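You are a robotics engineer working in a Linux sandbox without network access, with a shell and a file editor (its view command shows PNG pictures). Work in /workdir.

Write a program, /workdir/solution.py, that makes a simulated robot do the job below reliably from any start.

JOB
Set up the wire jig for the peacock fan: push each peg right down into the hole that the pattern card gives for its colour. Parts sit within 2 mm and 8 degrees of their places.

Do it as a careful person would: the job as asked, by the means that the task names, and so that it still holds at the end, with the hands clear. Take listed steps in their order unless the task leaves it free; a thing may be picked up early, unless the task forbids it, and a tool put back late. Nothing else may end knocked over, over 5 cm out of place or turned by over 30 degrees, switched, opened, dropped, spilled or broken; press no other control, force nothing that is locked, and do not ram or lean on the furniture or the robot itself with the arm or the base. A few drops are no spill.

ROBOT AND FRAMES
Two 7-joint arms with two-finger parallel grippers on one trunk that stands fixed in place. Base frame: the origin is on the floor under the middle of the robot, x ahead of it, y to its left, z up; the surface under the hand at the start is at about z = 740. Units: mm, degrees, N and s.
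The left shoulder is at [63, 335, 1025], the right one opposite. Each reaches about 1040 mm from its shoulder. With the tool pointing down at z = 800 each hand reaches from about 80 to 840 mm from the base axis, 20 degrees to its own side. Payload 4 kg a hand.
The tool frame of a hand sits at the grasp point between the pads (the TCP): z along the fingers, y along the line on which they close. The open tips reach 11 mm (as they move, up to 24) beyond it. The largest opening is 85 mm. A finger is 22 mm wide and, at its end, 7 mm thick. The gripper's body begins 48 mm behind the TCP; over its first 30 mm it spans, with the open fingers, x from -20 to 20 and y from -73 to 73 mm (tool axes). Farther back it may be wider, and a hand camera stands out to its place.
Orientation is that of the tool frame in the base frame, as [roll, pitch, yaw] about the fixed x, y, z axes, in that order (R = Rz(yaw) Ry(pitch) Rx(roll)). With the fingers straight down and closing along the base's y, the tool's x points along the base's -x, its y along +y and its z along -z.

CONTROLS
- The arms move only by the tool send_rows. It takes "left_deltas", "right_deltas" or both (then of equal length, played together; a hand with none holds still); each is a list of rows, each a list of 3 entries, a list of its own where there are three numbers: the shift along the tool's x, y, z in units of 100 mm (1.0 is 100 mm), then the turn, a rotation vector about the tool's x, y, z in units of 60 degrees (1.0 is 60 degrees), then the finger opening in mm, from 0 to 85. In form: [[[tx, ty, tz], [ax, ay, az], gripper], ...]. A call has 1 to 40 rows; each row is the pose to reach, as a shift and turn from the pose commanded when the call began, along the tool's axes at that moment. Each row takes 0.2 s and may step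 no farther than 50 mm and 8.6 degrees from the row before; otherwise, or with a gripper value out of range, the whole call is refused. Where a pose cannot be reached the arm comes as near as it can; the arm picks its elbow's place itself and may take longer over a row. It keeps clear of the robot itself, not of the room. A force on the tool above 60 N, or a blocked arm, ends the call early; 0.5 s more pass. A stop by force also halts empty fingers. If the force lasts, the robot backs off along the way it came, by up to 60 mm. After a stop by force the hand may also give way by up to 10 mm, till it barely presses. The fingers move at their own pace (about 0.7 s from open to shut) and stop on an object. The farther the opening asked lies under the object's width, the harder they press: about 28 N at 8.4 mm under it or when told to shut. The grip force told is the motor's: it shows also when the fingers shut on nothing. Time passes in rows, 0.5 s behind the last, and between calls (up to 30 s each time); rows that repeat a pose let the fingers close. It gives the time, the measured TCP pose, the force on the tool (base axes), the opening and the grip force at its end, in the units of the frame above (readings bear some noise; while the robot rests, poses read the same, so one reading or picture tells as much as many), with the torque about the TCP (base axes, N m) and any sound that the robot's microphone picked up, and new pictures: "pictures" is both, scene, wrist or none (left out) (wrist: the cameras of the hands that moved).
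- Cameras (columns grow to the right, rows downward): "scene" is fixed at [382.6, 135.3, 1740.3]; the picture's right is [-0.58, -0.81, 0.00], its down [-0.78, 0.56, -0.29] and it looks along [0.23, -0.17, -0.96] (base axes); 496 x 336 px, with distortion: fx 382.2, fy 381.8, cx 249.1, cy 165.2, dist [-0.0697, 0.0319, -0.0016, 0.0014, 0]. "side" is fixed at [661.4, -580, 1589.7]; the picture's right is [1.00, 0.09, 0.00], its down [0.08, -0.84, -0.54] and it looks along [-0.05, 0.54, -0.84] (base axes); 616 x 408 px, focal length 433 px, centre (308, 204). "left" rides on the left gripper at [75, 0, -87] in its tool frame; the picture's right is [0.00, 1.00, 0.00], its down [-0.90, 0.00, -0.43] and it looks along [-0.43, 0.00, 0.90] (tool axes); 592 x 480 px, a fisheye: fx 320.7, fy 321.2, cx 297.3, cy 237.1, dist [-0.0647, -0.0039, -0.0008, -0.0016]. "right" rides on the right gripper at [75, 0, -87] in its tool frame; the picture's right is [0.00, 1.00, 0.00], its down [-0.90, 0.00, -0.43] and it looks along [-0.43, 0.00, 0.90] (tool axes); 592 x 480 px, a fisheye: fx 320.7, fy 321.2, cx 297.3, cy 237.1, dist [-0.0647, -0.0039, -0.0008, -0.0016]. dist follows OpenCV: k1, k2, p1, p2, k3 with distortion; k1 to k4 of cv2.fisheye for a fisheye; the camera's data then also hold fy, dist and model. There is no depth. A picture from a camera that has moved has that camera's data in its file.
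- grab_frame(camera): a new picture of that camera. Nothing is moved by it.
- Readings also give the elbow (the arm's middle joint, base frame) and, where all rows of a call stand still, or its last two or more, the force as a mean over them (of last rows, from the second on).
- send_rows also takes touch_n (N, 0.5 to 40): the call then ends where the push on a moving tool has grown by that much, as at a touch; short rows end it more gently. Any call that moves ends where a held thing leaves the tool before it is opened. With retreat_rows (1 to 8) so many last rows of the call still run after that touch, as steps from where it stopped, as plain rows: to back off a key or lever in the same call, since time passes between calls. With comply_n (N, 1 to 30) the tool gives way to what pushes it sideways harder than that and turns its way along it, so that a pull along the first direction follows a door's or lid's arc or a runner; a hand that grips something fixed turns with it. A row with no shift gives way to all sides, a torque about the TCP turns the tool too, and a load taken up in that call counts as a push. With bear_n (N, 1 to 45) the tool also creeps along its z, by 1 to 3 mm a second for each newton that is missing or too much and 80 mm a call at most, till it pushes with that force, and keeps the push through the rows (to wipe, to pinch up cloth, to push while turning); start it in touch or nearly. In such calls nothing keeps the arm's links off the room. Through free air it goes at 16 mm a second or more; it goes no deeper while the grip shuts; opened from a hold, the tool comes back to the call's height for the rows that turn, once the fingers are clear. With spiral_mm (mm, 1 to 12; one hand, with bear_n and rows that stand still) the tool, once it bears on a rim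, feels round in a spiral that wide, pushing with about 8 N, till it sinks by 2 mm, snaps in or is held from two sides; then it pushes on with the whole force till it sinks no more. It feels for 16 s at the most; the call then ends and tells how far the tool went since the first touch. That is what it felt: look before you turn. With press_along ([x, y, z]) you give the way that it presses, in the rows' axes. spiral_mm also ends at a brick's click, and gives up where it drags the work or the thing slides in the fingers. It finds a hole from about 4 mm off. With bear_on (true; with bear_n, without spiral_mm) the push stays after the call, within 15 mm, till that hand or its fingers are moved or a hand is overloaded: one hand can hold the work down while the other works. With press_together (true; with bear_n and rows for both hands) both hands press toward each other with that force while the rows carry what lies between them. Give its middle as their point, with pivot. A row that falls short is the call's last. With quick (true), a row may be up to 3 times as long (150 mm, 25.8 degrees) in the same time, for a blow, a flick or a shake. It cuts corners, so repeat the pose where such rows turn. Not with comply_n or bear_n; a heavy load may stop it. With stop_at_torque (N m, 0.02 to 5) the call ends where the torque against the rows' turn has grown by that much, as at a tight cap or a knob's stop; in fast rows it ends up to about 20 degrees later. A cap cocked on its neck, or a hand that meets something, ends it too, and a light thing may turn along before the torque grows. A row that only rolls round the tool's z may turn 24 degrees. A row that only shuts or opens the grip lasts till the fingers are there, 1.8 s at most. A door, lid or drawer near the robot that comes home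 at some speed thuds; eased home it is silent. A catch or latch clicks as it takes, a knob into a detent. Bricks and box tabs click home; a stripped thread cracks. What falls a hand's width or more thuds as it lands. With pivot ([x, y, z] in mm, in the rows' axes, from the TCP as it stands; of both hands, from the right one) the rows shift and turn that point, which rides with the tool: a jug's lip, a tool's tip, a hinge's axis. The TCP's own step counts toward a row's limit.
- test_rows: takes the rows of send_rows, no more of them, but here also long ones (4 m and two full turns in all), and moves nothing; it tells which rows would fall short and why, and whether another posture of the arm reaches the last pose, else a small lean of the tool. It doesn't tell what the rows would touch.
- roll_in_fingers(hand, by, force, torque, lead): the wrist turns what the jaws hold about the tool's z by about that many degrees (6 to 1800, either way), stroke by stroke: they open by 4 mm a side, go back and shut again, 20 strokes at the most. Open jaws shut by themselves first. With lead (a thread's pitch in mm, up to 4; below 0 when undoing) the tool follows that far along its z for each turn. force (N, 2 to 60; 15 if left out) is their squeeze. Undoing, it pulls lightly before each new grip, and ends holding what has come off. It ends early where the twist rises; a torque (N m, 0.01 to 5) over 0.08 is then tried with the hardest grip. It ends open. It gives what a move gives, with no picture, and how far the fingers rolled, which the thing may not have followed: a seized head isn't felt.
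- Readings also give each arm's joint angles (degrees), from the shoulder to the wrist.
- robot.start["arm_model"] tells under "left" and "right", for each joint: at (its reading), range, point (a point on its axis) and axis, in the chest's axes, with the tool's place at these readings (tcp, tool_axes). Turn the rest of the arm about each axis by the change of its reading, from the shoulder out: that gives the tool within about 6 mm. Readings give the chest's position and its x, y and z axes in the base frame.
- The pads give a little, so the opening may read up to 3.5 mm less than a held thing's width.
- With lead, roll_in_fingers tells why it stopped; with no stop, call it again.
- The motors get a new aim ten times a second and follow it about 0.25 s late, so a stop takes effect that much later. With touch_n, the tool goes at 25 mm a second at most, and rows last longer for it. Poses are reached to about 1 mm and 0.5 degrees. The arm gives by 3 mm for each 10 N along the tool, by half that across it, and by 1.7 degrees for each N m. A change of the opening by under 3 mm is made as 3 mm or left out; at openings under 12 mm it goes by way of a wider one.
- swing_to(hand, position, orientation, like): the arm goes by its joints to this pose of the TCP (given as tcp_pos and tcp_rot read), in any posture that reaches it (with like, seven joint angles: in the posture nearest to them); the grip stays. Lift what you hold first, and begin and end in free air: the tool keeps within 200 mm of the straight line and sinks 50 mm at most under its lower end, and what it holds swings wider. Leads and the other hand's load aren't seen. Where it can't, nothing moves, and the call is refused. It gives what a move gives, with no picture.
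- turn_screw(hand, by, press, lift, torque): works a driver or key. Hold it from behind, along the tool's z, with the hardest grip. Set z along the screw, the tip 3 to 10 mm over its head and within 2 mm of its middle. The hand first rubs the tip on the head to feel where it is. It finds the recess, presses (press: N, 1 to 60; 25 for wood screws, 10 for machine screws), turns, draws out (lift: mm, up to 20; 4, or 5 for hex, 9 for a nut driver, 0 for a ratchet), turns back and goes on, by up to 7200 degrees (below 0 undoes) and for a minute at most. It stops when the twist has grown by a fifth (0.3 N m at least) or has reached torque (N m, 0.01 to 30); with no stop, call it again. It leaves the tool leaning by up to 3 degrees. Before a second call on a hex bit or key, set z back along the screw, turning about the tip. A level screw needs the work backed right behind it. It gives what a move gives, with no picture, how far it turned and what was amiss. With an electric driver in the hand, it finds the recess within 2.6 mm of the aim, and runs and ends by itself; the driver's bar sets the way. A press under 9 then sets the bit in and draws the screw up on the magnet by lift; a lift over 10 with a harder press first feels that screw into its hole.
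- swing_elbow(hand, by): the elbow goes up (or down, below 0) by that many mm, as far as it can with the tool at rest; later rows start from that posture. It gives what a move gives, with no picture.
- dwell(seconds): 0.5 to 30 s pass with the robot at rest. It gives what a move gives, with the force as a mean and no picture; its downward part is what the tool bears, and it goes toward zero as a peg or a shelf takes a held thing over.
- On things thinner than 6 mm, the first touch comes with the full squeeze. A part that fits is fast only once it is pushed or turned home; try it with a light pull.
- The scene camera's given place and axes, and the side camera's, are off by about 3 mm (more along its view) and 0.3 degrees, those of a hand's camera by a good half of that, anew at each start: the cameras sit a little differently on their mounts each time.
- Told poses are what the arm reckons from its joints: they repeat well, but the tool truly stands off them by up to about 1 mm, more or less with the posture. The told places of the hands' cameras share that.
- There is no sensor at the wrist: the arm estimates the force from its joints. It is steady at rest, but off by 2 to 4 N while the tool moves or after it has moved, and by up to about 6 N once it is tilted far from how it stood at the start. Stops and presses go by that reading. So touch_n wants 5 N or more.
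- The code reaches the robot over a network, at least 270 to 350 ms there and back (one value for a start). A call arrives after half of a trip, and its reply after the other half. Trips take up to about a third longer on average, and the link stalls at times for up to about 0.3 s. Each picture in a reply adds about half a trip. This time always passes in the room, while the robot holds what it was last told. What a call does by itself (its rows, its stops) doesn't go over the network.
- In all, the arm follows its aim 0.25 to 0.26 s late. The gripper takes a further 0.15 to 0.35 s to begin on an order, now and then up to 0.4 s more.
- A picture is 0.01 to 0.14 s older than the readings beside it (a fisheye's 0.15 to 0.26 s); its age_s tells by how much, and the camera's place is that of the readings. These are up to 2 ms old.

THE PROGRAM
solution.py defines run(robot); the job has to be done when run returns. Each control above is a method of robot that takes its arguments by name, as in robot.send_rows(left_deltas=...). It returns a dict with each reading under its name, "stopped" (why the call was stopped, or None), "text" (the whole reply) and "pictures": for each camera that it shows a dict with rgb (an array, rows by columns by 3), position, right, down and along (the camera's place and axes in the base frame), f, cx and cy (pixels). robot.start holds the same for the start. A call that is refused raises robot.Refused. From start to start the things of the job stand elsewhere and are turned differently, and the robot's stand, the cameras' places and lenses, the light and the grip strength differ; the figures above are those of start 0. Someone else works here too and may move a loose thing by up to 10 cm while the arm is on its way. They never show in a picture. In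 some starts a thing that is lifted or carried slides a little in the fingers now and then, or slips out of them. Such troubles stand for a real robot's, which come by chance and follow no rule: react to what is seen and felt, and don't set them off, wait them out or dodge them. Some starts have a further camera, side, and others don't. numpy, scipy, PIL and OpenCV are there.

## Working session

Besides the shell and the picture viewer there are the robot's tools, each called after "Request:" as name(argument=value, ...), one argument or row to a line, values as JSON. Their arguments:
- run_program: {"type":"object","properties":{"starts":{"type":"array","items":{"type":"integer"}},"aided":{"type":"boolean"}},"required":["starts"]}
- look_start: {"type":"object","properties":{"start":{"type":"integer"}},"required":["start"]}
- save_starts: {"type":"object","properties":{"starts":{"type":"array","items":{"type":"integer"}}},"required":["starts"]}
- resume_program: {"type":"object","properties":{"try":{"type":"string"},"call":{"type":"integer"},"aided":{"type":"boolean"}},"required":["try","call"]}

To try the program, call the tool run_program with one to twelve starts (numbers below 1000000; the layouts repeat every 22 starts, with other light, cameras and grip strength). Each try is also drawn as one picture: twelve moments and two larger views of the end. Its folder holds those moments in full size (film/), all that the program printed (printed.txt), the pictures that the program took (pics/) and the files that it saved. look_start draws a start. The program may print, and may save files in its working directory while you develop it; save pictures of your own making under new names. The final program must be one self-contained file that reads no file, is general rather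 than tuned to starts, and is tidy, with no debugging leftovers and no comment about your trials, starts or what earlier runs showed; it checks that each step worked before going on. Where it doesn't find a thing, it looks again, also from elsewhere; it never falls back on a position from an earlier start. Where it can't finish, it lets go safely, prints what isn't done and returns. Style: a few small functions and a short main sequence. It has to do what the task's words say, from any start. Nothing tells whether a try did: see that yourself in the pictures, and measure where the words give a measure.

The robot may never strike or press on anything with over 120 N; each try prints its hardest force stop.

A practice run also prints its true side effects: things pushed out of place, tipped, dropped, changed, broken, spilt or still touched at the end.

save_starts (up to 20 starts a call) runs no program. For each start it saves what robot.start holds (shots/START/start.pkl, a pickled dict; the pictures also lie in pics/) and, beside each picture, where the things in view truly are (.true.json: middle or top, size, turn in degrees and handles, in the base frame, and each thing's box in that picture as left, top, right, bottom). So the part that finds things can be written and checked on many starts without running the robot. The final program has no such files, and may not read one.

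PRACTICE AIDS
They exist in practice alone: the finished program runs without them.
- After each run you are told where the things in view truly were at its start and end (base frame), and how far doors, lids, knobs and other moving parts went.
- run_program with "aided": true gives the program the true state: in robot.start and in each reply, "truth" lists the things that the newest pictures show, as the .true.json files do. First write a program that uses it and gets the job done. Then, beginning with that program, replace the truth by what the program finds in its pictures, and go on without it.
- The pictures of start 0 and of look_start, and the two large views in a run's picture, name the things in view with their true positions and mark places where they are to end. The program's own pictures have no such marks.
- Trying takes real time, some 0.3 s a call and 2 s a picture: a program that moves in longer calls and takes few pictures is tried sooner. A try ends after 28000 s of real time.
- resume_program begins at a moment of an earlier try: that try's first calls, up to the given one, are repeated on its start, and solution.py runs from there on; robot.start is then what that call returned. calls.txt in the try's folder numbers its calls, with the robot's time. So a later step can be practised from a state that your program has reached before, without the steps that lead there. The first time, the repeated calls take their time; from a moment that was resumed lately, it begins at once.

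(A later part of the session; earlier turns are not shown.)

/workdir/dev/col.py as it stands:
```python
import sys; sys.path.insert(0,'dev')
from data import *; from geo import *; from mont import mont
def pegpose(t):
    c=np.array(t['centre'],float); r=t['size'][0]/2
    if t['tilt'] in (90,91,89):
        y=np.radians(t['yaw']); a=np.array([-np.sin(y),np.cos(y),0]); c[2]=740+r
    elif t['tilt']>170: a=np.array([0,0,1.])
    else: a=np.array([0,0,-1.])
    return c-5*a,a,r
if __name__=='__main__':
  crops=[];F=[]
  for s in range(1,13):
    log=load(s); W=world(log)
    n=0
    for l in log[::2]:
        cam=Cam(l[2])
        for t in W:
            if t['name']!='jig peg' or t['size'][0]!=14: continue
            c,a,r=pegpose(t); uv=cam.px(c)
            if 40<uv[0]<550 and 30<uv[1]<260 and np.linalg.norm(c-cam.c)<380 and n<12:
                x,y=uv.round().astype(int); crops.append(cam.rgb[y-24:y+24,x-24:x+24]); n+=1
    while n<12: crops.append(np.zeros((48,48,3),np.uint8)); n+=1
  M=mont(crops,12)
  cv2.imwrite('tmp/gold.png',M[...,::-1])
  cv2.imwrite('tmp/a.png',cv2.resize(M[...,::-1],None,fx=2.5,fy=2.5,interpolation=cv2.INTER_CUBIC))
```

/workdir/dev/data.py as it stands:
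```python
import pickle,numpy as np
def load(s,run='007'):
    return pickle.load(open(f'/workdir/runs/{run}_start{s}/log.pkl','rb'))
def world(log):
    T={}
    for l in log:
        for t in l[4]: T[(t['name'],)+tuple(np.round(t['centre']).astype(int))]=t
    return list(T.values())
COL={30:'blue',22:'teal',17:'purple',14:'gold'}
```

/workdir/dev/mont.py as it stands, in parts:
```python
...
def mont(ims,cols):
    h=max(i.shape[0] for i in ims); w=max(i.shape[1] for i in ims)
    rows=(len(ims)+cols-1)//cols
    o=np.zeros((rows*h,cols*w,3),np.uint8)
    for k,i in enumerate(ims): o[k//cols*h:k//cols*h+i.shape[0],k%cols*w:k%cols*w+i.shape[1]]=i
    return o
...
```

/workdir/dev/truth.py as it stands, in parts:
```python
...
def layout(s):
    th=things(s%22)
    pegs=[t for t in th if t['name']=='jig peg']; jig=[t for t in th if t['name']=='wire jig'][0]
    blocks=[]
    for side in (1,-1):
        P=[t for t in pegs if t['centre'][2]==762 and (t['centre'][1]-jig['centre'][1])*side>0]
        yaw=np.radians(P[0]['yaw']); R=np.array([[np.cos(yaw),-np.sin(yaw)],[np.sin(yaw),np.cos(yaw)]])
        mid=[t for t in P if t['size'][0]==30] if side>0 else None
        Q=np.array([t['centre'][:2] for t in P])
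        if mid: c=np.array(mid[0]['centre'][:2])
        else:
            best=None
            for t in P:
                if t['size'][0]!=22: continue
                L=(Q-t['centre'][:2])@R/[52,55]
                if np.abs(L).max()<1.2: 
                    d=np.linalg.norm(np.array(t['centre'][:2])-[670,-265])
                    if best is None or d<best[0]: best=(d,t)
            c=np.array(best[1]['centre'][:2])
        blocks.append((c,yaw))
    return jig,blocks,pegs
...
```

View /workdir/tmp/a.png

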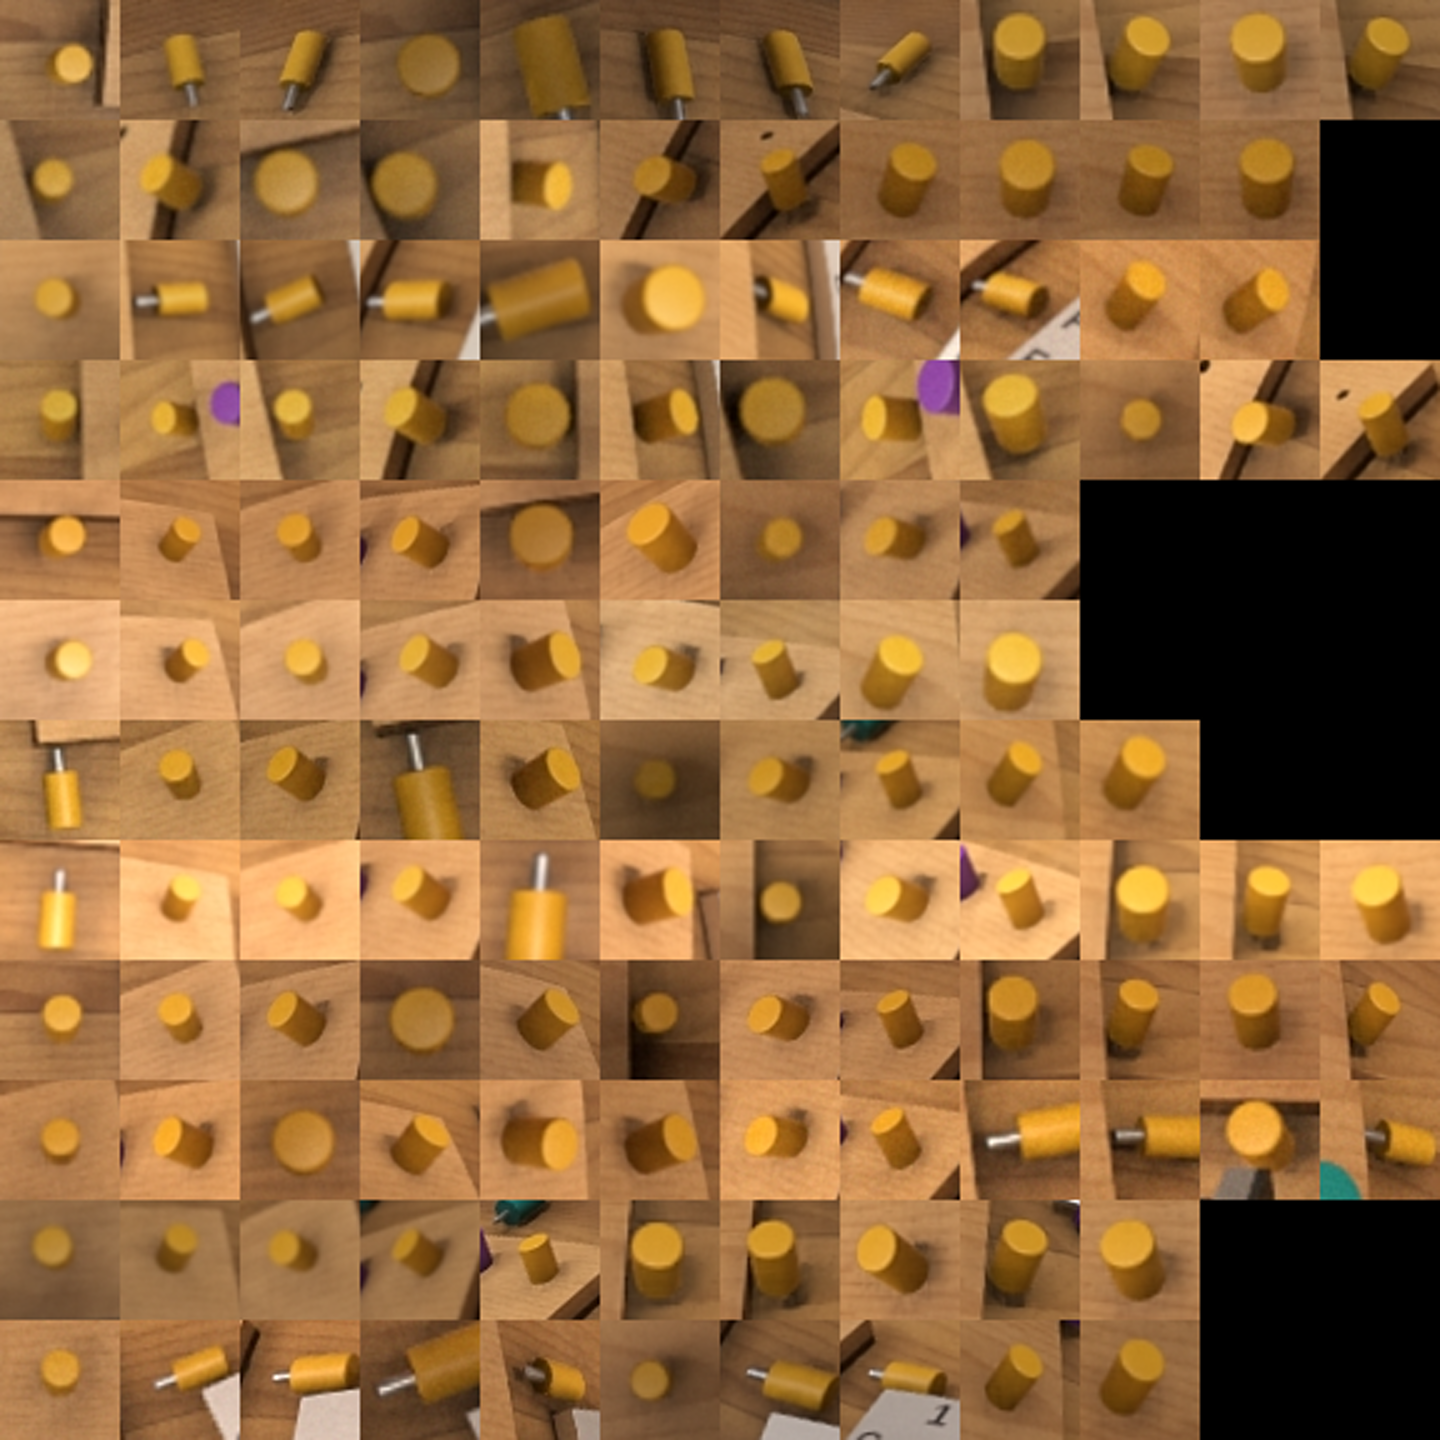

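```bash
cd /workdir && cat > dev/col2.py <<'E'
import sys; sys.path.insert(0,'dev')
from data import *; from geo import *; from mont import mont
from col import pegpose
def feat(rgb,k):
    im=cv2.GaussianBlur(rgb.astype(np.float32),(0,0),0.7)
    L=np.log(im+6)
    u=L[...,0]-L[...,1]; v=L[...,1]-L[...,2]
    wood=(u>0.15)&(v>0.2)&(im[...,0]>60)
    u0,v0=np.median(u[wood]),np.median(v[wood])
    return (v-v0)-k*(u-u0),u0,v0
crops=[]
for s in range(1,13):
    log=load(s); W=world(log)
    n=0
    for l in log[::2]:
        cam=Cam(l[2]); f,u0,v0=feat(cam.rgb,float(sys.argv[1]))
        for t in W:
            if t['name']!='jig peg' or t['size'][0]!=14: continue
            c,a,r=pegpose(t); uv=cam.px(c)
            if 40<uv[0]<550 and 30<uv[1]<260 and np.linalg.norm(c-cam.c)<380 and n<12:
                x,y=uv.round().astype(int); crops.append(cv2.applyColorMap(np.clip(f[y-24:y+24,x-24:x+24]*255+64,0,255).astype(np.uint8),cv2.COLORMAP_TURBO)); n+=1
    while n<12: crops.append(np.zeros((48,48,3),np.uint8)); n+=1
M=mont(crops,12)
cv2.imwrite('tmp/a.png',cv2.resize(M,None,fx=2.5,fy=2.5,interpolation=cv2.INTER_NEAREST))
E
python3 dev/col2.py 1.5
```

```text
(no output)
```

View /workdir/tmp/a.png

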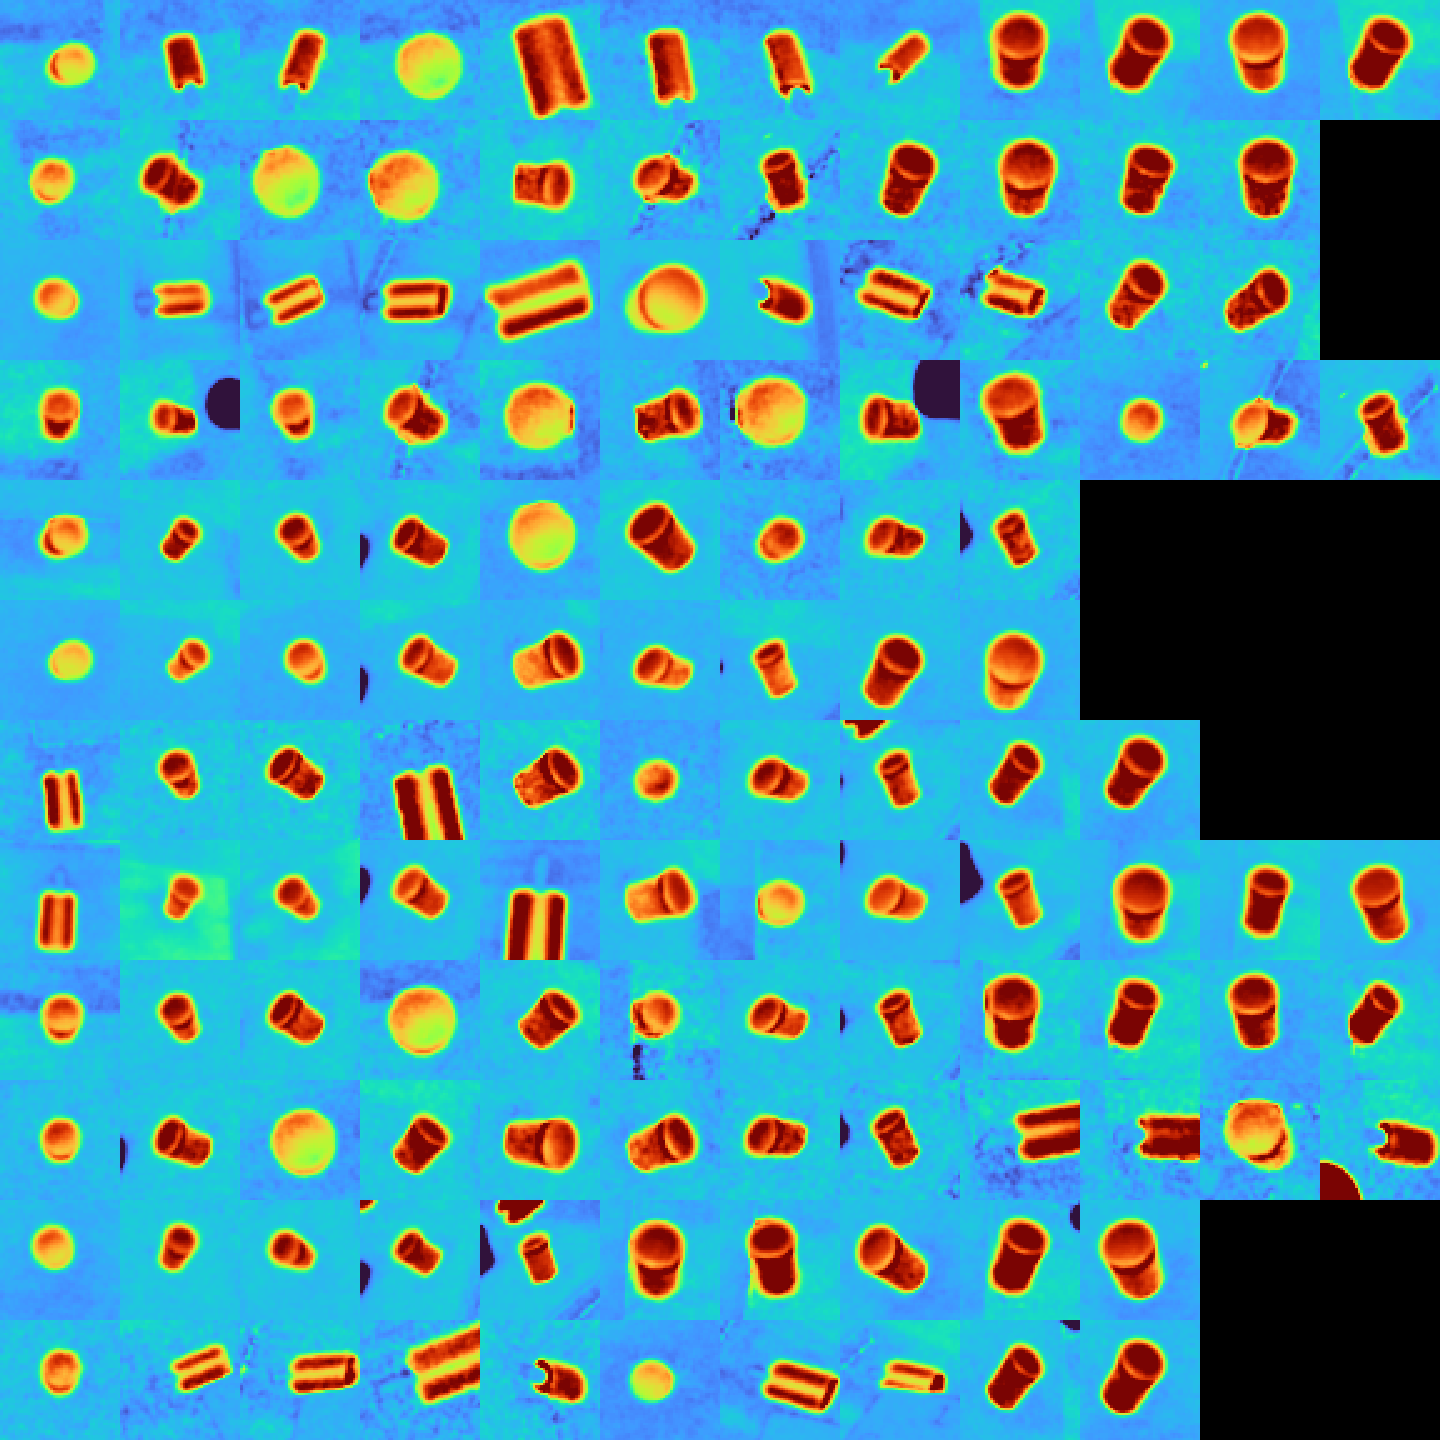

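```bash
cd /workdir && cat > dev/col3.py <<'E'
import sys; sys.path.insert(0,'dev')
from data import *; from geo import *; from mont import mont
from col import pegpose
img=np.full((900,900,3),255,np.uint8)
C={'blue':(255,0,0),'teal':(160,160,0),'purple':(200,0,200),'gold':(0,190,255),'white':(90,90,90),'red':(0,0,255),'wood':(40,90,140)}
def put(u,v,c):
    x=np.clip(450+u*180,0,899).astype(int); y=np.clip(450-v*180,0,899).astype(int); img[y,x]=C[c]
rng=np.random.default_rng(0)
for s in range(1,13):
    log=load(s); W=world(log); o=[]
    for l in log:
        cam=Cam(l[2]); im=cv2.GaussianBlur(cam.rgb.astype(np.float32),(0,0),0.7); L=np.log(im+6)
        u=L[...,0]-L[...,1]; v=L[...,1]-L[...,2]
        wood=(u>0.2)&(v>0.3)&(im[...,0]>60)
        u0,v0=np.median(u[wood]),np.median(v[wood]); o.append((u0,v0))
        u=u-u0+.33; v=v-v0+.5
        def at(P,c):
            uv=cam.px(P).reshape(-1,2).round().astype(int); ok=(uv[:,0]>40)&(uv[:,0]<550)&(uv[:,1]>10)&(uv[:,1]<255); uv=uv[ok]
            put(u[uv[:,1],uv[:,0]],v[uv[:,1],uv[:,0]],c)
        for t in W:
            if t['name']=='jig peg':
                c,a,r=pegpose(t)
                if np.linalg.norm(c-cam.c)<330 and t['centre'][2]>755: at(c+rng.uniform(-1,1,(30,3))*[r*.3,r*.3,7],COL[int(2*r)])
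            if t['name'] in('wire jig','peg block'):
                y=np.radians(t['yaw']); R=np.array([[np.cos(y),-np.sin(y),0],[np.sin(y),np.cos(y),0],[0,0,1]]); c=np.array(t['centre'])+[0,0,7]
                if t['name']=='wire jig':
                    at(c+rng.uniform(-1,1,(30,3))*[100,70,0]@R.T,'white'); at(c+(rng.uniform(-1,1,(30,3))*[100,1,0]+[0,-86,0])@R.T,'red')
                else: at(c+rng.uniform(-1,1,(30,3))*[75,75,0]@R.T,'wood')
    o=np.array(o); n=[l[1]=='left' for l in log]; n=np.array(n)
    print(s,o[n].mean(0).round(2),o[n].std(0).round(2),o[~n].mean(0).round(2),o[~n].std(0).round(2))
for k in range(-2,3):
    cv2.line(img,(450+180*k,0),(450+180*k,899),(200,200,200)); cv2.line(img,(0,450+180*k),(899,450+180*k),(200,200,200))
cv2.imwrite('tmp/a.png',img)
E
python3 dev/col3.py
```

```text
1 [0.3  0.42] [0.01 0.01] [0.3  0.41] [0.   0.01]
2 [0.3  0.43] [0.01 0.01] [0.36 0.48] [0.01 0.01]
3 [0.33 0.49] [0.01 0.01] [0.37 0.52] [0.02 0.02]
4 [0.3  0.49] [0.01 0.01] [0.34 0.51] [0.01 0.01]
5 [0.38 0.48] [0.01 0.01] [0.36 0.48] [0.01 0.01]
6 [0.32 0.44] [0.01 0.01] [0.28 0.42] [0.01 0.01]
7 [0.34 0.51] [0.01 0.01] [0.34 0.52] [0.01 0.01]
8 [0.35 0.48] [0.   0.01] [0.32 0.49] [0.01 0.02]
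9 [0.36 0.45] [0.01 0.01] [0.39 0.49] [0.01 0.01]
10 [0.39 0.52] [0.01 0.01] [0.37 0.52] [0.01 0.01]
11 [0.34 0.47] [0.01 0.01] [0.33 0.47] [0.01 0.01]
12 [0.38 0.5 ] [0.01 0.01] [0.34 0.47] [0.01 0.01]
```

View /workdir/tmp/a.png

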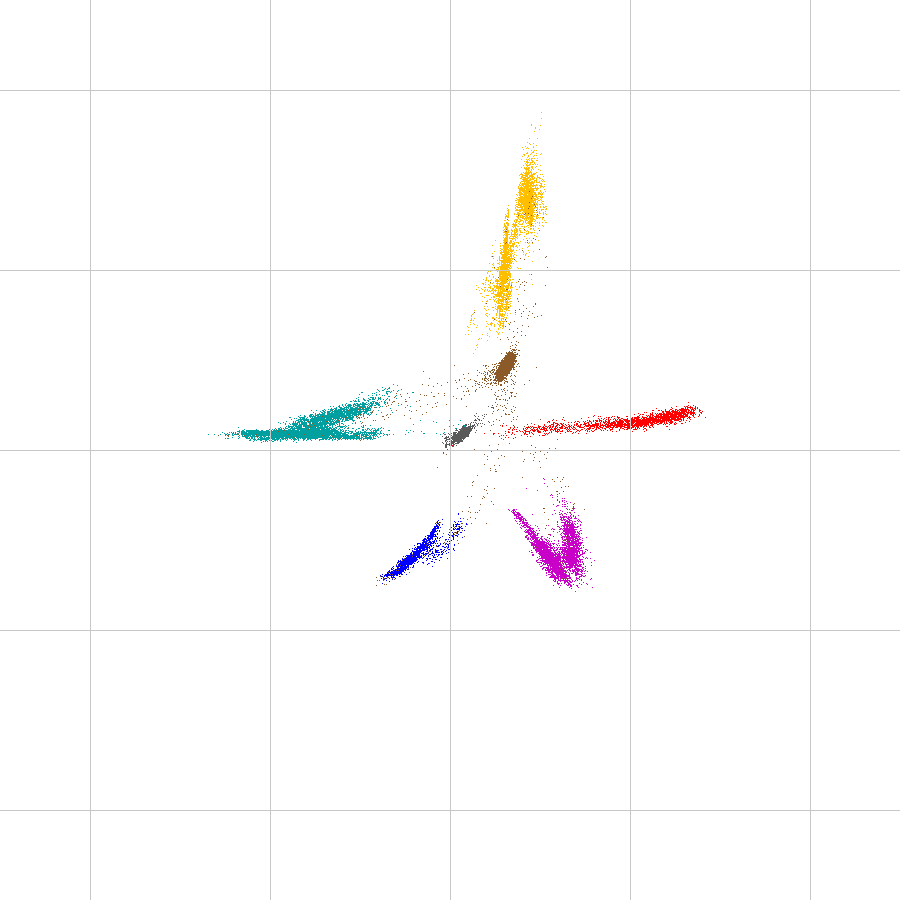

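```bash
mkdir -p /workdir/src && cd /workdir && cat > src/a_head.py <<'E'
"""Sets up the wire jig: reads the pattern card and pushes each peg into its hole."""
from dataclasses import dataclass
from itertools import combinations, product

import cv2
import numpy as np
from numpy.linalg import norm
from scipy.optimize import least_squares
from scipy.spatial import cKDTree
from scipy.spatial.transform import Rotation

# Sizes of the parts in mm. Places on a level are complex numbers, x + iy.
TABLE, JIG_TOP, BLOCK_TOP = 740.0, 754.0, 756.0
RADIUS = {"blue": 15.0, "teal": 11.0, "purple": 8.5, "gold": 7.0}
HALF_BODY, PIN = 11.0, 10.0
GRID = np.array([complex(column - 4, row - 3) for row in range(7) for column in range(9)])
JIG_PITCH, CARD_PITCH = 22.0, 29.0
JIG_HOLES, JIG_BAR, JIG_HALF = JIG_PITCH * GRID, np.linspace(-100, 100, 21) - 86j, 116 + 94j
BLOCK_HOLES = np.array([complex(52 * i, 55 * j) for i in (-1, 0, 1) for j in (-1, 0, 1)])
BLOCK_HALF = 80 + 82j
UP = np.array([0.0, 0.0, 1.0])


class Trouble(Exception):
    """A step did not work."""


def flat(points):
    return points[..., 0] + 1j * points[..., 1]


def at_level(places, z):
    return np.stack(np.broadcast_arrays(np.real(places), np.imag(places), z), -1)


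def unit(vectors):
    return vectors / norm(vectors, axis=-1, keepdims=True)


def heading(degrees):
    return np.exp(1j * np.radians(degrees))


def wrapped(degrees):
    return (degrees + 180) % 360 - 180


E
cat > src/b_vision.py <<'E'
# ---------------------------------------------------------------- pictures

@dataclass
class Blob:
    """A patch of one colour: the ray to its middle and the planes that touch its outline."""
    colour: str
    eye: np.ndarray
    ray: np.ndarray
    normals: np.ndarray
    size: float


class View:
    """A picture of a hand's fisheye camera; mount is the error of the camera's told place."""

    def __init__(self, picture, mount):
        left, _, right = np.linalg.svd(np.array([picture[k] for k in ("right", "down", "along")]).T)
        self.told = np.array(picture["position"], float), left @ right
        self.focal = np.array([picture["f"], picture["fy"]])
        self.centre = np.array([picture["cx"], picture["cy"]])
        self.bend = np.append(picture["dist"][::-1], 1.0)
        self.rgb = cv2.GaussianBlur(picture["rgb"].astype(np.float32), (0, 0), 0.7)
        self.correct(mount)
        self.scores = colour_scores(self.rgb)
        self.dots = dark_dots(self.rgb)

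    def correct(self, mount):
        eye, axes = self.told
        self.eye = eye + axes @ mount[:3]
        self.axes = axes @ Rotation.from_rotvec(mount[3:], degrees=True).as_matrix()

    def pixels(self, points):
        local = (points - self.eye) @ self.axes
        aside = norm(local[..., :2], axis=-1, keepdims=True) + 1e-9
        angle = np.minimum(np.arctan2(aside, local[..., 2:]), 1.5)
        return local[..., :2] / aside * angle * np.polyval(self.bend, angle**2) * self.focal + self.centre

    def rays(self, pixels):
        offset = (pixels - self.centre) / self.focal
        angle = bent = norm(offset, axis=-1, keepdims=True) + 1e-9
        for _ in range(10):
            angle = bent / np.polyval(self.bend, np.minimum(angle, 1.5)**2)
        return np.concatenate([offset / bent * np.sin(angle), np.cos(angle)], -1) @ self.axes.T

    def on_level(self, pixels, z):
        rays = self.rays(pixels)
        return flat(self.eye + rays * (z - self.eye[2]) / np.minimum(rays[..., 2:], -0.05))

    def sample(self, image, points):
        """The image's values where the points show; 0 outside the picture."""
        where = self.pixels(points).astype(np.float32).reshape(-1, points.shape[-2], 2)
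        values = cv2.remap(image.astype(np.float32), where, None, cv2.INTER_LINEAR)
        return values.reshape(points.shape[:-1] + image.shape[2:])

    def holes(self, z):
        """The pixels of those dark dots that have the size of a hole on the level z."""
        pixels, extent = self.dots
        reach = norm(at_level(self.on_level(pixels, z), z) - self.eye, axis=1)
        return pixels[(reach < 450) & ((extent - 1.5) * reach / self.focal[0] < 6.5)]

    def blobs(self, colours=RADIUS):
        found = []
        for colour in colours:
            score = self.scores[colour]
            count, labels, boxes, _ = cv2.connectedComponentsWithStats((score > 0).astype(np.uint8), connectivity=4)
            for label, (x, y, width, height, area) in enumerate(boxes[1:], 1):
                if area < 20 or min(x, y) < 2:
                    continue
                window = np.s_[y - 2:y + height + 2, x - 2:x + width + 2]
                own = np.where(labels[window] == label, score[window], -np.abs(score[window]))
                inside = cv2.findNonZero((cv2.resize(own, None, fx=4, fy=4) > 0).astype(np.uint8))
                if inside is not None:
                    found.append(self.outline(colour, (cv2.convexHull(inside)[:, 0] + 0.5) / 4 + (x - 2.5, y - 2.5)))
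        return found

    def outline(self, colour, hull):
        rays = self.rays(hull)
        middle = unit(rays.mean(0))
        turns = heading(np.arange(0, 360, 11.25))
        across = unit(np.cross(middle, self.axes[:, 0]))
        outward = np.outer(turns.real, across) + np.outer(turns.imag, np.cross(middle, across))
        reach = (outward @ rays.T / (rays @ middle)).max(1)
        ray = unit(middle + 2 * reach @ outward / len(reach))
        return Blob(colour, self.eye, ray, unit(outward - np.outer(reach, middle)), reach.mean())


def colour_scores(rgb):
    """For each colour an image that is positive where it shows; the wood gives the white balance."""
    logs = np.log(rgb + 6)
    red, yellow = logs[..., 0] - logs[..., 1], logs[..., 1] - logs[..., 2]
    wood = (red > 0.2) & (yellow > 0.3) & (rgb[..., 0] > 60)
    if wood.mean() > 0.05:
        red, yellow = red - np.median(red[wood]) + 0.33, yellow - np.median(yellow[wood]) + 0.5
    lit = (rgb.max(-1) - 22) / 50
    glare = np.clip((rgb[..., 0] - 235) / 100, 0, 0.2)
    limits = {
        "gold": [yellow - 1.5 * red - 0.22 - glare, yellow - 0.55, red],
        "teal": [-0.15 - red, yellow + 0.15],
        "blue": [-0.15 - yellow, 0.15 - red],
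        "purple": [-0.12 - yellow, red - 0.17],
        "red": [red - 0.6, yellow + 0.1, 0.4 - yellow],
        "wood": [red - 0.17, 0.6 - red, yellow - 0.3],
    }
    return {name: np.min(parts + [lit], axis=0).astype(np.float32) for name, parts in limits.items()}


def dark_dots(rgb):
    """Middles and extents, in pixels, of the dark spots on a light ground."""
    light = rgb.max(-1)
    ground = cv2.morphologyEx(light, cv2.MORPH_CLOSE, cv2.getStructuringElement(cv2.MORPH_ELLIPSE, (19, 19)))
    depth = np.where(ground > 45, 0.7 - light / (ground + 1), 0)
    count, labels, boxes, _ = cv2.connectedComponentsWithStats((depth > 0).astype(np.uint8))
    rows, columns = np.nonzero(labels)
    weights = np.minimum(depth[rows, columns], 0.25)
    total, x, y = (np.bincount(labels[rows, columns], weights * v, count)[1:] for v in (1, columns, rows))
    keep = total > 0.1
    return np.stack([x / total, y / total], 1)[keep], boxes[1:, 2:4].max(1)[keep]


# ---------------------------------------------------------------- the boards

@dataclass
class Board:
    """The jig or a block on the table."""
    centre: complex
    turn: complex

    def place(self, local):
        return self.centre + self.turn * local

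    def local(self, places):
        return (places - self.centre) / self.turn

    def covers(self, places, half):
        local = self.local(places)
        return (abs(local.real) < half.real) & (abs(local.imag) < half.imag)

    def pairs(self, places, holes, within):
        """Which of the places lie at a hole, and those holes."""
        gaps = abs(self.local(places)[:, None] - holes)
        near = gaps.min(1) < within
        return near, holes[gaps.argmin(1)[near]]

    def fitted(self, places, holes):
        board = self
        for within in (3.5, 2.5, 1.8):
            near, own = board.pairs(places, holes, within)
            if len(set(own)) > 2:
                turn = np.vdot(own - own.mean(), places[near])
                board = Board(places[near].mean() - turn / abs(turn) * own.mean(), turn / abs(turn))
        return board


def board_guesses(places, holes, pitch):
    """The ways to lay a board's holes on many of the places, with the number of holes that are met."""
    steps = (places[:, None] - places).ravel()
    steps = steps[abs(abs(steps) - pitch) < 3][:1500]
    if len(steps) < 8:
        return []
    quarters = (steps / abs(steps))**4
    alike = abs(quarters[:, None] - quarters) < 0.3
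    first = np.exp(1j * np.angle(quarters[alike[alike.sum(1).argmax()]].sum()) / 4)
    guesses = []
    for turn in first * 1j**np.arange(4):
        centres = (places[:, None] - turn * holes).ravel()
        points = at_level(centres, 0)
        votes = cKDTree(points).query_ball_point(points, 3, return_length=True)
        for _ in range(25):
            board = Board(centres[votes.argmax()], turn).fitted(places, holes)
            guesses.append((len(set(board.pairs(places, holes, 2.5)[1])), board))
            votes[abs(centres - centres[votes.argmax()]) < 10] = 0
    return guesses


def find_jig(views):
    """The jig, told by its holes and its red bar, or None."""
    places = np.concatenate([view.on_level(view.holes(JIG_TOP), JIG_TOP) for view in views])
    rated = []
    for met, board in board_guesses(places, JIG_HOLES, JIG_PITCH):
        bar, rim = (at_level(board.place(line), JIG_TOP) for line in (JIG_BAR, JIG_HOLES))
        red = np.any([view.sample(view.scores["red"], bar) > 0 for view in views], 0).sum()
        bare = np.any([view.sample(view.scores["wood"], rim) > 0 for view in views], 0).sum()
        rated.append((met + red - bare, met, board))
    rated.sort(key=lambda entry: -entry[0])
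    if not rated or rated[0][1] < 16:
        return None
    score, _, best = rated[0]
    rivals = [s for s, _, other in rated if abs(other.place(80) - best.place(80)) > 10]
    return best if score >= max(rivals, default=0) + 3 else None


def find_blocks(views, pegs, jig):
    """The blocks, told by their holes and the pegs that stand in them."""
    places = [view.on_level(view.holes(BLOCK_TOP), BLOCK_TOP) for view in views]
    places = np.concatenate(places + [[flat(peg.centre) for peg in pegs if peg.stands_on(BLOCK_TOP)]])
    places = places[~jig.covers(places, JIG_HALF + 15 + 15j)]
    blocks = []
    for side in (places[places.imag > jig.centre.imag], places[places.imag < jig.centre.imag]):
        met, board = max(board_guesses(side, BLOCK_HOLES, 53.5), key=lambda guess: guess[0], default=(0, None))
        if met >= 7:
            blocks.append(board)
    return blocks


def calibrated_mount(views, jig):
    """The error of a camera's told place and axes, from its views of the jig."""
    matches = []
    for view in views:
        pixels = view.holes(JIG_TOP)
        places = view.on_level(pixels, JIG_TOP)
        near, holes = jig.fitted(places, JIG_HOLES).pairs(places, JIG_HOLES, 2.5)
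        matches.append((view, pixels[near], holes))

    def misfit(guess):
        board = Board(jig.centre + complex(*guess[6:8]), jig.turn * heading(guess[8]))
        errors = [guess[:6] / (2, 2, 3, 0.2, 0.2, 0.2) * 2]
        for view, pixels, holes in matches:
            view.correct(guess[:6])
            errors.append((view.pixels(at_level(board.place(holes), JIG_TOP)) - pixels).ravel())
        return np.concatenate(errors)

    return least_squares(misfit, np.zeros(9), loss="soft_l1").x[:6]


# ---------------------------------------------------------------- the pegs

@dataclass
class Peg:
    """centre is the middle of the body; axis points from there to the pin."""
    colour: str
    centre: np.ndarray
    axis: np.ndarray

    @property
    def radius(self):
        return RADIUS[self.colour]

    def stands_on(self, z):
        return self.axis[2] < -0.99 and abs(self.centre[2] - HALF_BODY - z) < 2.5


def fit_body(blobs, axes):
    """The cylinder, along one of the axes, that best touches the blobs' outlines: misfit, centre, axis."""
    normals = np.concatenate([blob.normals for blob in blobs])
    along = np.abs(axes @ normals.T)
    extent = HALF_BODY * along + RADIUS[blobs[0].colour] * np.sqrt(np.maximum(1 - along**2, 0)) - 0.7 * along * np.sqrt(np.maximum(1 - along**2, 0))
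    wanted = np.concatenate([blob.normals @ blob.eye for blob in blobs]) - extent
    model = np.column_stack([normals, np.ones(len(normals))])
    weights = np.ones_like(wanted)
    for _ in range(6):
        system = np.einsum("an,ni,nj->aij", weights, model, model, optimize=True) + np.diag([0, 0, 0, 4])
        answer = np.linalg.solve(system, ((weights * wanted) @ model)[..., None])[..., 0]
        errors = answer @ model.T - wanted
        weights = 1 / (1 + (errors / 0.7)**2)
    misfit = -np.log(weights).mean(1)
    return misfit.min(), answer[misfit.argmin(), :3], axes[misfit.argmin()]


def pin_contrast(views, centre, axis):
    """How plainly a pin shows at that end of a lying body."""
    across = unit(np.cross(axis, UP))
    lines = centre + np.outer(HALF_BODY + np.arange(4, 9), axis) + np.outer([0, -4.5, 4.5], across)[:, None]
    contrast = 0
    for view in views:
        pin, *flanks = np.log(view.sample(view.rgb, lines) + 6)
        contrast += np.min([np.ptp(pin - flank, axis=1) + 0.3 * abs(pin - flank).mean(1) for flank in flanks], 0).mean()
    return contrast


def fit_peg(blobs, views, rough):
    """The peg that the blobs show, and its misfit."""
    level = at_level(heading(np.arange(0, 180, 1.0)), 0)
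    leaning = unit(np.concatenate([level[::6] * way + rise * UP for way in (1, -1) for rise in (0.35, 0.7, 1.3, 2.5)]))
    fits = [fit_body(blobs, axes) for axes in (-UP[None], level, leaning)]
    misfit, centre, axis = min(zip(fits, (0, 0, 0.12)), key=lambda entry: entry[0][0] + entry[1])[0]
    if axis[2] < -0.99:
        if centre[2] < TABLE + HALF_BODY + PIN / 2:
            axis = UP
    elif pin_contrast(views, centre, -axis) > pin_contrast(views, centre, axis):
        axis = -axis
    return misfit, Peg(blobs[0].colour, centre, axis)


def crossing(blobs):
    """The point nearest to the blobs' rays."""
    across = [np.eye(3) - np.outer(blob.ray, blob.ray) for blob in blobs]
    return np.linalg.solve(sum(across) + 1e-9 * np.eye(3), sum(a @ blob.eye for a, blob in zip(across, blobs)))


def shows(blob, point):
    """Whether the blob may be a peg at the point, by its direction and its size."""
    way, radius = point - blob.eye, RADIUS[blob.colour]
    return norm(np.cross(way, blob.ray)) < 4.5 and 0.7 * radius < blob.size * (way @ blob.ray) < np.hypot(radius, HALF_BODY) + 1


def find_pegs(views):
    """The pegs that two or more of the views agree on."""
    blobs = [blob for view in views for blob in view.blobs()]
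    groups = {}
    for pair in combinations(blobs, 2):
        if pair[0].colour == pair[1].colour and pair[0].ray @ pair[1].ray < 0.99:
            point = crossing(pair)
            if TABLE < point[2] < TABLE + 45 and all(shows(blob, point) for blob in pair):
                groups[tuple(i for i, blob in enumerate(blobs) if blob.colour == pair[0].colour and shows(blob, point))] = point
    fits = [(*fit_peg([blobs[i] for i in group], views, point), group) for group, point in groups.items()]
    pegs, used = [], set()
    for misfit, peg, group in sorted(fits, key=lambda fit: fit[0] - 0.3 * len(fit[2])):
        if misfit < 0.6 and not used & set(group):
            peg.misfit=misfit; peg.n=len(group)
            pegs.append(peg)
            used |= set(group)
    return pegs


E
cat > dev/build.sh <<'E'
#!/bin/sh
cd /workdir && cat src/[a-y]_*.py > dev/sol.py
E
chmod +x dev/build.sh; dev/build.sh
cat > dev/t_cal.py <<'E'
import sys,time; sys.path.insert(0,'dev')
from data import *; from sol import *
import sol
out={}
for s in range(1,13):
    log=load(s); W=world(log); J=[t for t in W if t['name']=='wire jig'][0]
    for h in('left','right'):
        t0=time.time()
        V=[View(l[2],np.zeros(6)) for l in log if l[1]==h and l[0]=='jig']
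        t1=time.time(); js=[find_jig([v]) for v in V]; t2=time.time()
        j=[j for j in js if j][0]
        m=calibrated_mount(V,j); out[s,h]=m
        for v in V: v.correct(m)
        js2=[find_jig([v]) for v in V]
        e=lambda j:'None' if j is None else f"{(j.centre-complex(*J['centre'][:2])).real:.1f},{(j.centre-complex(*J['centre'][:2])).imag:.1f},{wrapped(np.angle(j.turn,deg=True)-J['yaw']):.1f}"
        res=[]
        for v,j in zip(V,js2):
            if j is None: continue
            p=v.on_level(v.holes(JIG_TOP),JIG_TOP); n,o=j.pairs(p,JIG_HOLES,2); res.append((int(n.sum()),round(float(np.std(j.place(o)-p[n])),2)))
        print(s,h,m.round(2),'|',' '.join(map(e,js)),'|',' '.join(map(e,js2)),res)
print(t1-t0,t2-t1)
pickle.dump(out,open('tmp/mounts.pkl','wb'))
E
python3 dev/t_cal.py
```

```text
1 left [-1.44 -0.17  1.53  0.32  0.   -0.  ] | -2.6,-0.1,-0.2 -2.1,0.7,-0.2 -1.9,-0.6,-0.2 -1.5,-1.8,-0.2 | -0.5,0.2,-0.2 -0.3,-0.2,-0.2 0.1,-0.2,-0.2 -0.3,-0.2,-0.2 [(63, 0.16), (63, 0.1), (62, 0.23), (63, 0.16)]
1 right [ 0.26  0.58 -0.68 -0.11 -0.02 -0.01] | 2.7,0.7,-0.3 2.4,-0.0,-0.2 2.4,0.8,-0.2 1.7,0.9,-0.2 | 1.8,0.1,-0.2 1.4,0.1,-0.2 1.5,0.2,-0.2 1.4,0.0,-0.2 [(63, 0.18), (62, 0.11), (62, 0.07), (63, 0.1)]
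2 left [ 3.26 -0.15  2.48  0.25 -0.07 -0.01] | 0.6,3.0,0.4 3.2,1.4,0.6 1.2,3.0,0.5 -0.6,3.1,0.4 | -0.4,0.0,0.5 0.4,-0.1,0.6 0.1,0.1,0.5 0.4,0.1,0.4 [(63, 0.12), (61, 0.27), (63, 0.11), (63, 0.19)]
2 right [-1.75  1.36 -0.17 -0.03  0.09  0.01] | 0.4,-0.5,0.1 -0.2,-1.7,0.2 0.6,-0.9,0.2 0.4,0.8,0.1 | -1.6,0.0,0.2 -1.3,-0.0,0.2 -1.4,-0.3,0.1 -1.4,0.0,0.1 [(63, 0.1), (62, 0.13), (62, 0.09), (63, 0.2)]
3 left [-0.08  1.74  1.18  0.37  0.27  0.05] | 0.2,1.0,0.0 1.0,-0.1,0.0 0.9,-0.0,0.0 -0.1,0.9,-0.0 | -0.4,-0.0,0.0 -0.1,-0.2,-0.0 0.1,-0.7,-0.0 -0.2,-0.2,-0.1 [(63, 0.11), (62, 0.1), (62, 0.27), (63, 0.11)]
3 right [ 0.7   0.79  0.42 -0.09  0.15  0.  ] | 0.2,3.4,-0.3 1.3,2.8,-0.2 0.2,3.2,-0.2 -1.0,3.1,-0.3 | -0.1,1.5,-0.3 0.0,1.6,-0.2 -0.1,1.4,-0.2 -0.1,1.6,-0.3 [(63, 0.19), (61, 0.12), (62, 0.12), (62, 0.13)]
4 left [1.04 0.44 3.08 0.01 0.11 0.01] | 2.0,1.2,-0.0 1.9,-0.1,-0.0 2.1,0.8,-0.1 0.8,1.5,-0.1 | 0.6,0.2,-0.0 0.3,0.0,-0.0 0.7,-0.0,-0.1 0.3,-0.1,-0.1 [(63, 0.11), (62, 0.07), (63, 0.14), (62, 0.1)]
4 right [ 0.61  0.6  -1.89 -0.03  0.05  0.01] | -0.8,0.2,0.0 -0.6,-0.2,0.1 -0.9,-0.0,0.0 -1.8,-0.2,0.1 | -1.0,-0.8,0.0 -1.2,-0.9,0.0 -1.0,-1.0,-0.0 -1.3,-1.0,0.1 [(63, 0.14), (62, 0.07), (62, 0.12), (62, 0.1)]
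5 left [-0.83  0.6   0.5   0.06  0.65  0.05] | 1.2,0.5,0.0 1.4,-1.1,-0.0 0.7,-1.5,-0.1 -0.5,0.5,-0.1 | -0.2,-1.2,0.1 -0.4,-1.3,-0.0 -0.5,-2.8,-0.2 -0.6,-1.4,-0.1 [(63, 0.26), (62, 0.17), (63, 0.41), (62, 0.34)]
5 right [ 0.33  0.7   1.6  -0.09 -0.01  0.02] | 0.1,2.1,-0.0 0.4,1.3,-0.0 0.1,2.0,-0.0 -0.8,2.6,-0.0 | -0.9,1.2,-0.0 -0.9,1.3,-0.0 -1.0,1.1,-0.0 -1.0,1.3,-0.0 [(63, 0.1), (62, 0.08), (62, 0.07), (63, 0.08)]
6 left [-1.12  0.04 -1.46  0.05 -0.39 -0.02] | -2.1,-2.4,0.2 -2.7,-0.5,0.2 -1.5,-2.0,0.1 0.1,-2.7,0.0 | -0.3,-0.0,0.1 0.0,0.1,0.2 0.2,0.1,0.2 -0.0,0.1,0.0 [(63, 0.17), (62, 0.13), (62, 0.11), (63, 0.12)]
6 right [ 6.07 -2.52 -3.   -0.24 -0.79 -0.05] | -2.6,-0.9,-0.5 -1.2,1.4,-0.2 -4.8,0.2,-0.2 -3.3,-2.1,-0.3 | 0.1,-2.1,-0.6 0.1,-1.6,-0.2 -1.7,-1.0,-0.1 -0.0,-1.4,-0.3 [(63, 0.28), (63, 0.32), (62, 0.6), (63, 0.27)]
7 left [-2.52  1.9   2.36 -0.04  0.78  0.14] | 2.3,0.9,-0.0 0.8,-0.9,-0.1 1.2,-1.7,-0.3 1.4,2.1,-0.1 | -0.3,1.1,0.0 -0.6,1.0,-0.2 -1.3,-0.9,-0.4 -0.8,1.0,-0.2 [(63, 0.34), (62, 0.21), (62, 0.31), (63, 0.27)]
7 right [-0.91  0.15 -0.71 -0.09  0.01 -0.02] | 0.4,2.3,-0.1 -0.1,1.5,-0.1 -0.1,2.0,-0.1 0.7,2.7,-0.1 | -0.5,2.8,-0.1 -0.3,2.4,-0.1 -0.9,2.6,-0.1 -0.2,2.6,-0.1 [(63, 0.11), (62, 0.16), (62, 0.31), (63, 0.28)]
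8 left [-1.15  2.13  0.16  0.31 -0.05 -0.02] | 0.6,1.0,-0.2 -0.1,1.0,-0.1 1.5,0.9,-0.2 2.1,1.3,-0.2 | 0.5,2.6,-0.2 0.8,2.4,-0.1 1.1,2.5,-0.1 0.9,2.3,-0.2 [(63, 0.13), (62, 0.2), (62, 0.16), (61, 0.34)]
8 right [-0.46 -1.62  1.9  -0.63  0.13  0.09] | -0.5,0.8,-0.1 -0.8,-0.4,-0.2 -1.0,-0.7,-0.3 -1.8,0.9,-0.2 | -1.7,-0.1,-0.2 -2.0,-0.2,-0.3 -1.9,-1.3,-0.4 -2.1,-0.3,-0.3 [(63, 0.19), (63, 0.19), (62, 0.29), (63, 0.15)]
9 left [-0.12  1.19  4.59  0.26  0.03  0.02] | -0.7,-0.6,0.0 -0.5,-1.5,0.1 0.0,-1.2,0.1 -0.1,-0.6,0.0 | -1.2,-0.5,0.0 -0.8,-0.9,0.0 -0.8,-0.8,0.0 -0.7,-0.8,-0.0 [(63, 0.11), (63, 0.17), (62, 0.08), (62, 0.1)]
9 right [ 1.59  1.33 -1.91 -0.08  0.05  0.01] | 1.5,2.7,-0.0 2.8,2.0,0.0 1.5,2.6,0.0 -0.2,2.6,0.0 | 1.0,0.4,-0.0 1.0,0.5,0.0 0.9,0.3,0.0 0.9,0.6,-0.0 [(63, 0.09), (62, 0.08), (62, 0.11), (63, 0.1)]
10 left [-0.58  0.53 -1.07  0.21  0.06  0.01] | -0.4,0.7,0.1 -0.4,0.7,0.0 -0.1,0.1,0.1 -0.3,-0.2,0.0 | 0.2,0.6,0.0 0.1,0.3,0.0 0.5,0.1,0.0 0.1,0.2,0.0 [(63, 0.15), (62, 0.1), (63, 0.13), (62, 0.12)]
10 right [ 1.06  0.77  2.22 -0.13 -0.02  0.01] | 0.4,1.0,-0.0 0.9,0.0,0.1 0.2,1.1,0.1 -1.2,1.3,0.0 | -0.6,-0.6,-0.0 -0.9,-0.5,0.1 -0.9,-0.6,0.1 -1.0,-0.6,0.0 [(63, 0.13), (63, 0.06), (62, 0.15), (62, 0.09)]
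11 left [1.12 1.48 1.49 0.08 0.39 0.  ] | 4.3,1.2,-0.0 4.9,-1.1,-0.1 5.1,0.2,-0.1 2.5,1.9,-0.2 | 1.8,-0.7,0.0 1.8,-0.9,-0.0 2.6,-1.4,-0.1 1.7,-1.0,-0.1 [(63, 0.22), (62, 0.16), (63, 0.43), (62, 0.18)]
11 right [ 2.23 -2.39  1.8  -0.2  -0.2  -0.02] | 0.5,0.4,-0.2 0.6,1.7,-0.1 None 0.1,-0.9,-0.1 | 2.4,-0.0,-0.2 1.8,0.1,-0.0 None None [(63, 0.1), (63, 0.09)]
12 left [-0.31  0.82  1.97  0.09 -0.01  0.01] | 1.4,0.2,0.4 1.0,0.1,0.3 2.0,-0.2,0.2 1.8,0.5,0.2 | 1.0,0.8,0.4 1.0,0.8,0.3 1.4,0.5,0.2 1.0,0.7,0.2 [(63, 0.13), (62, 0.06), (62, 0.18), (61, 0.09)]
12 right [ 0.97 -0.66  0.83 -0.2  -0.19 -0.05] | -0.4,2.2,0.1 -0.7,2.3,0.1 -1.3,2.9,0.1 -1.0,2.6,0.1 | -0.7,2.0,0.1 -1.0,2.2,0.2 -1.4,2.6,0.1 -0.9,2.2,0.2 [(63, 0.22), (63, 0.17), (63, 0.32), (63, 0.09)]
0.12900567054748535 0.17629432678222656
```

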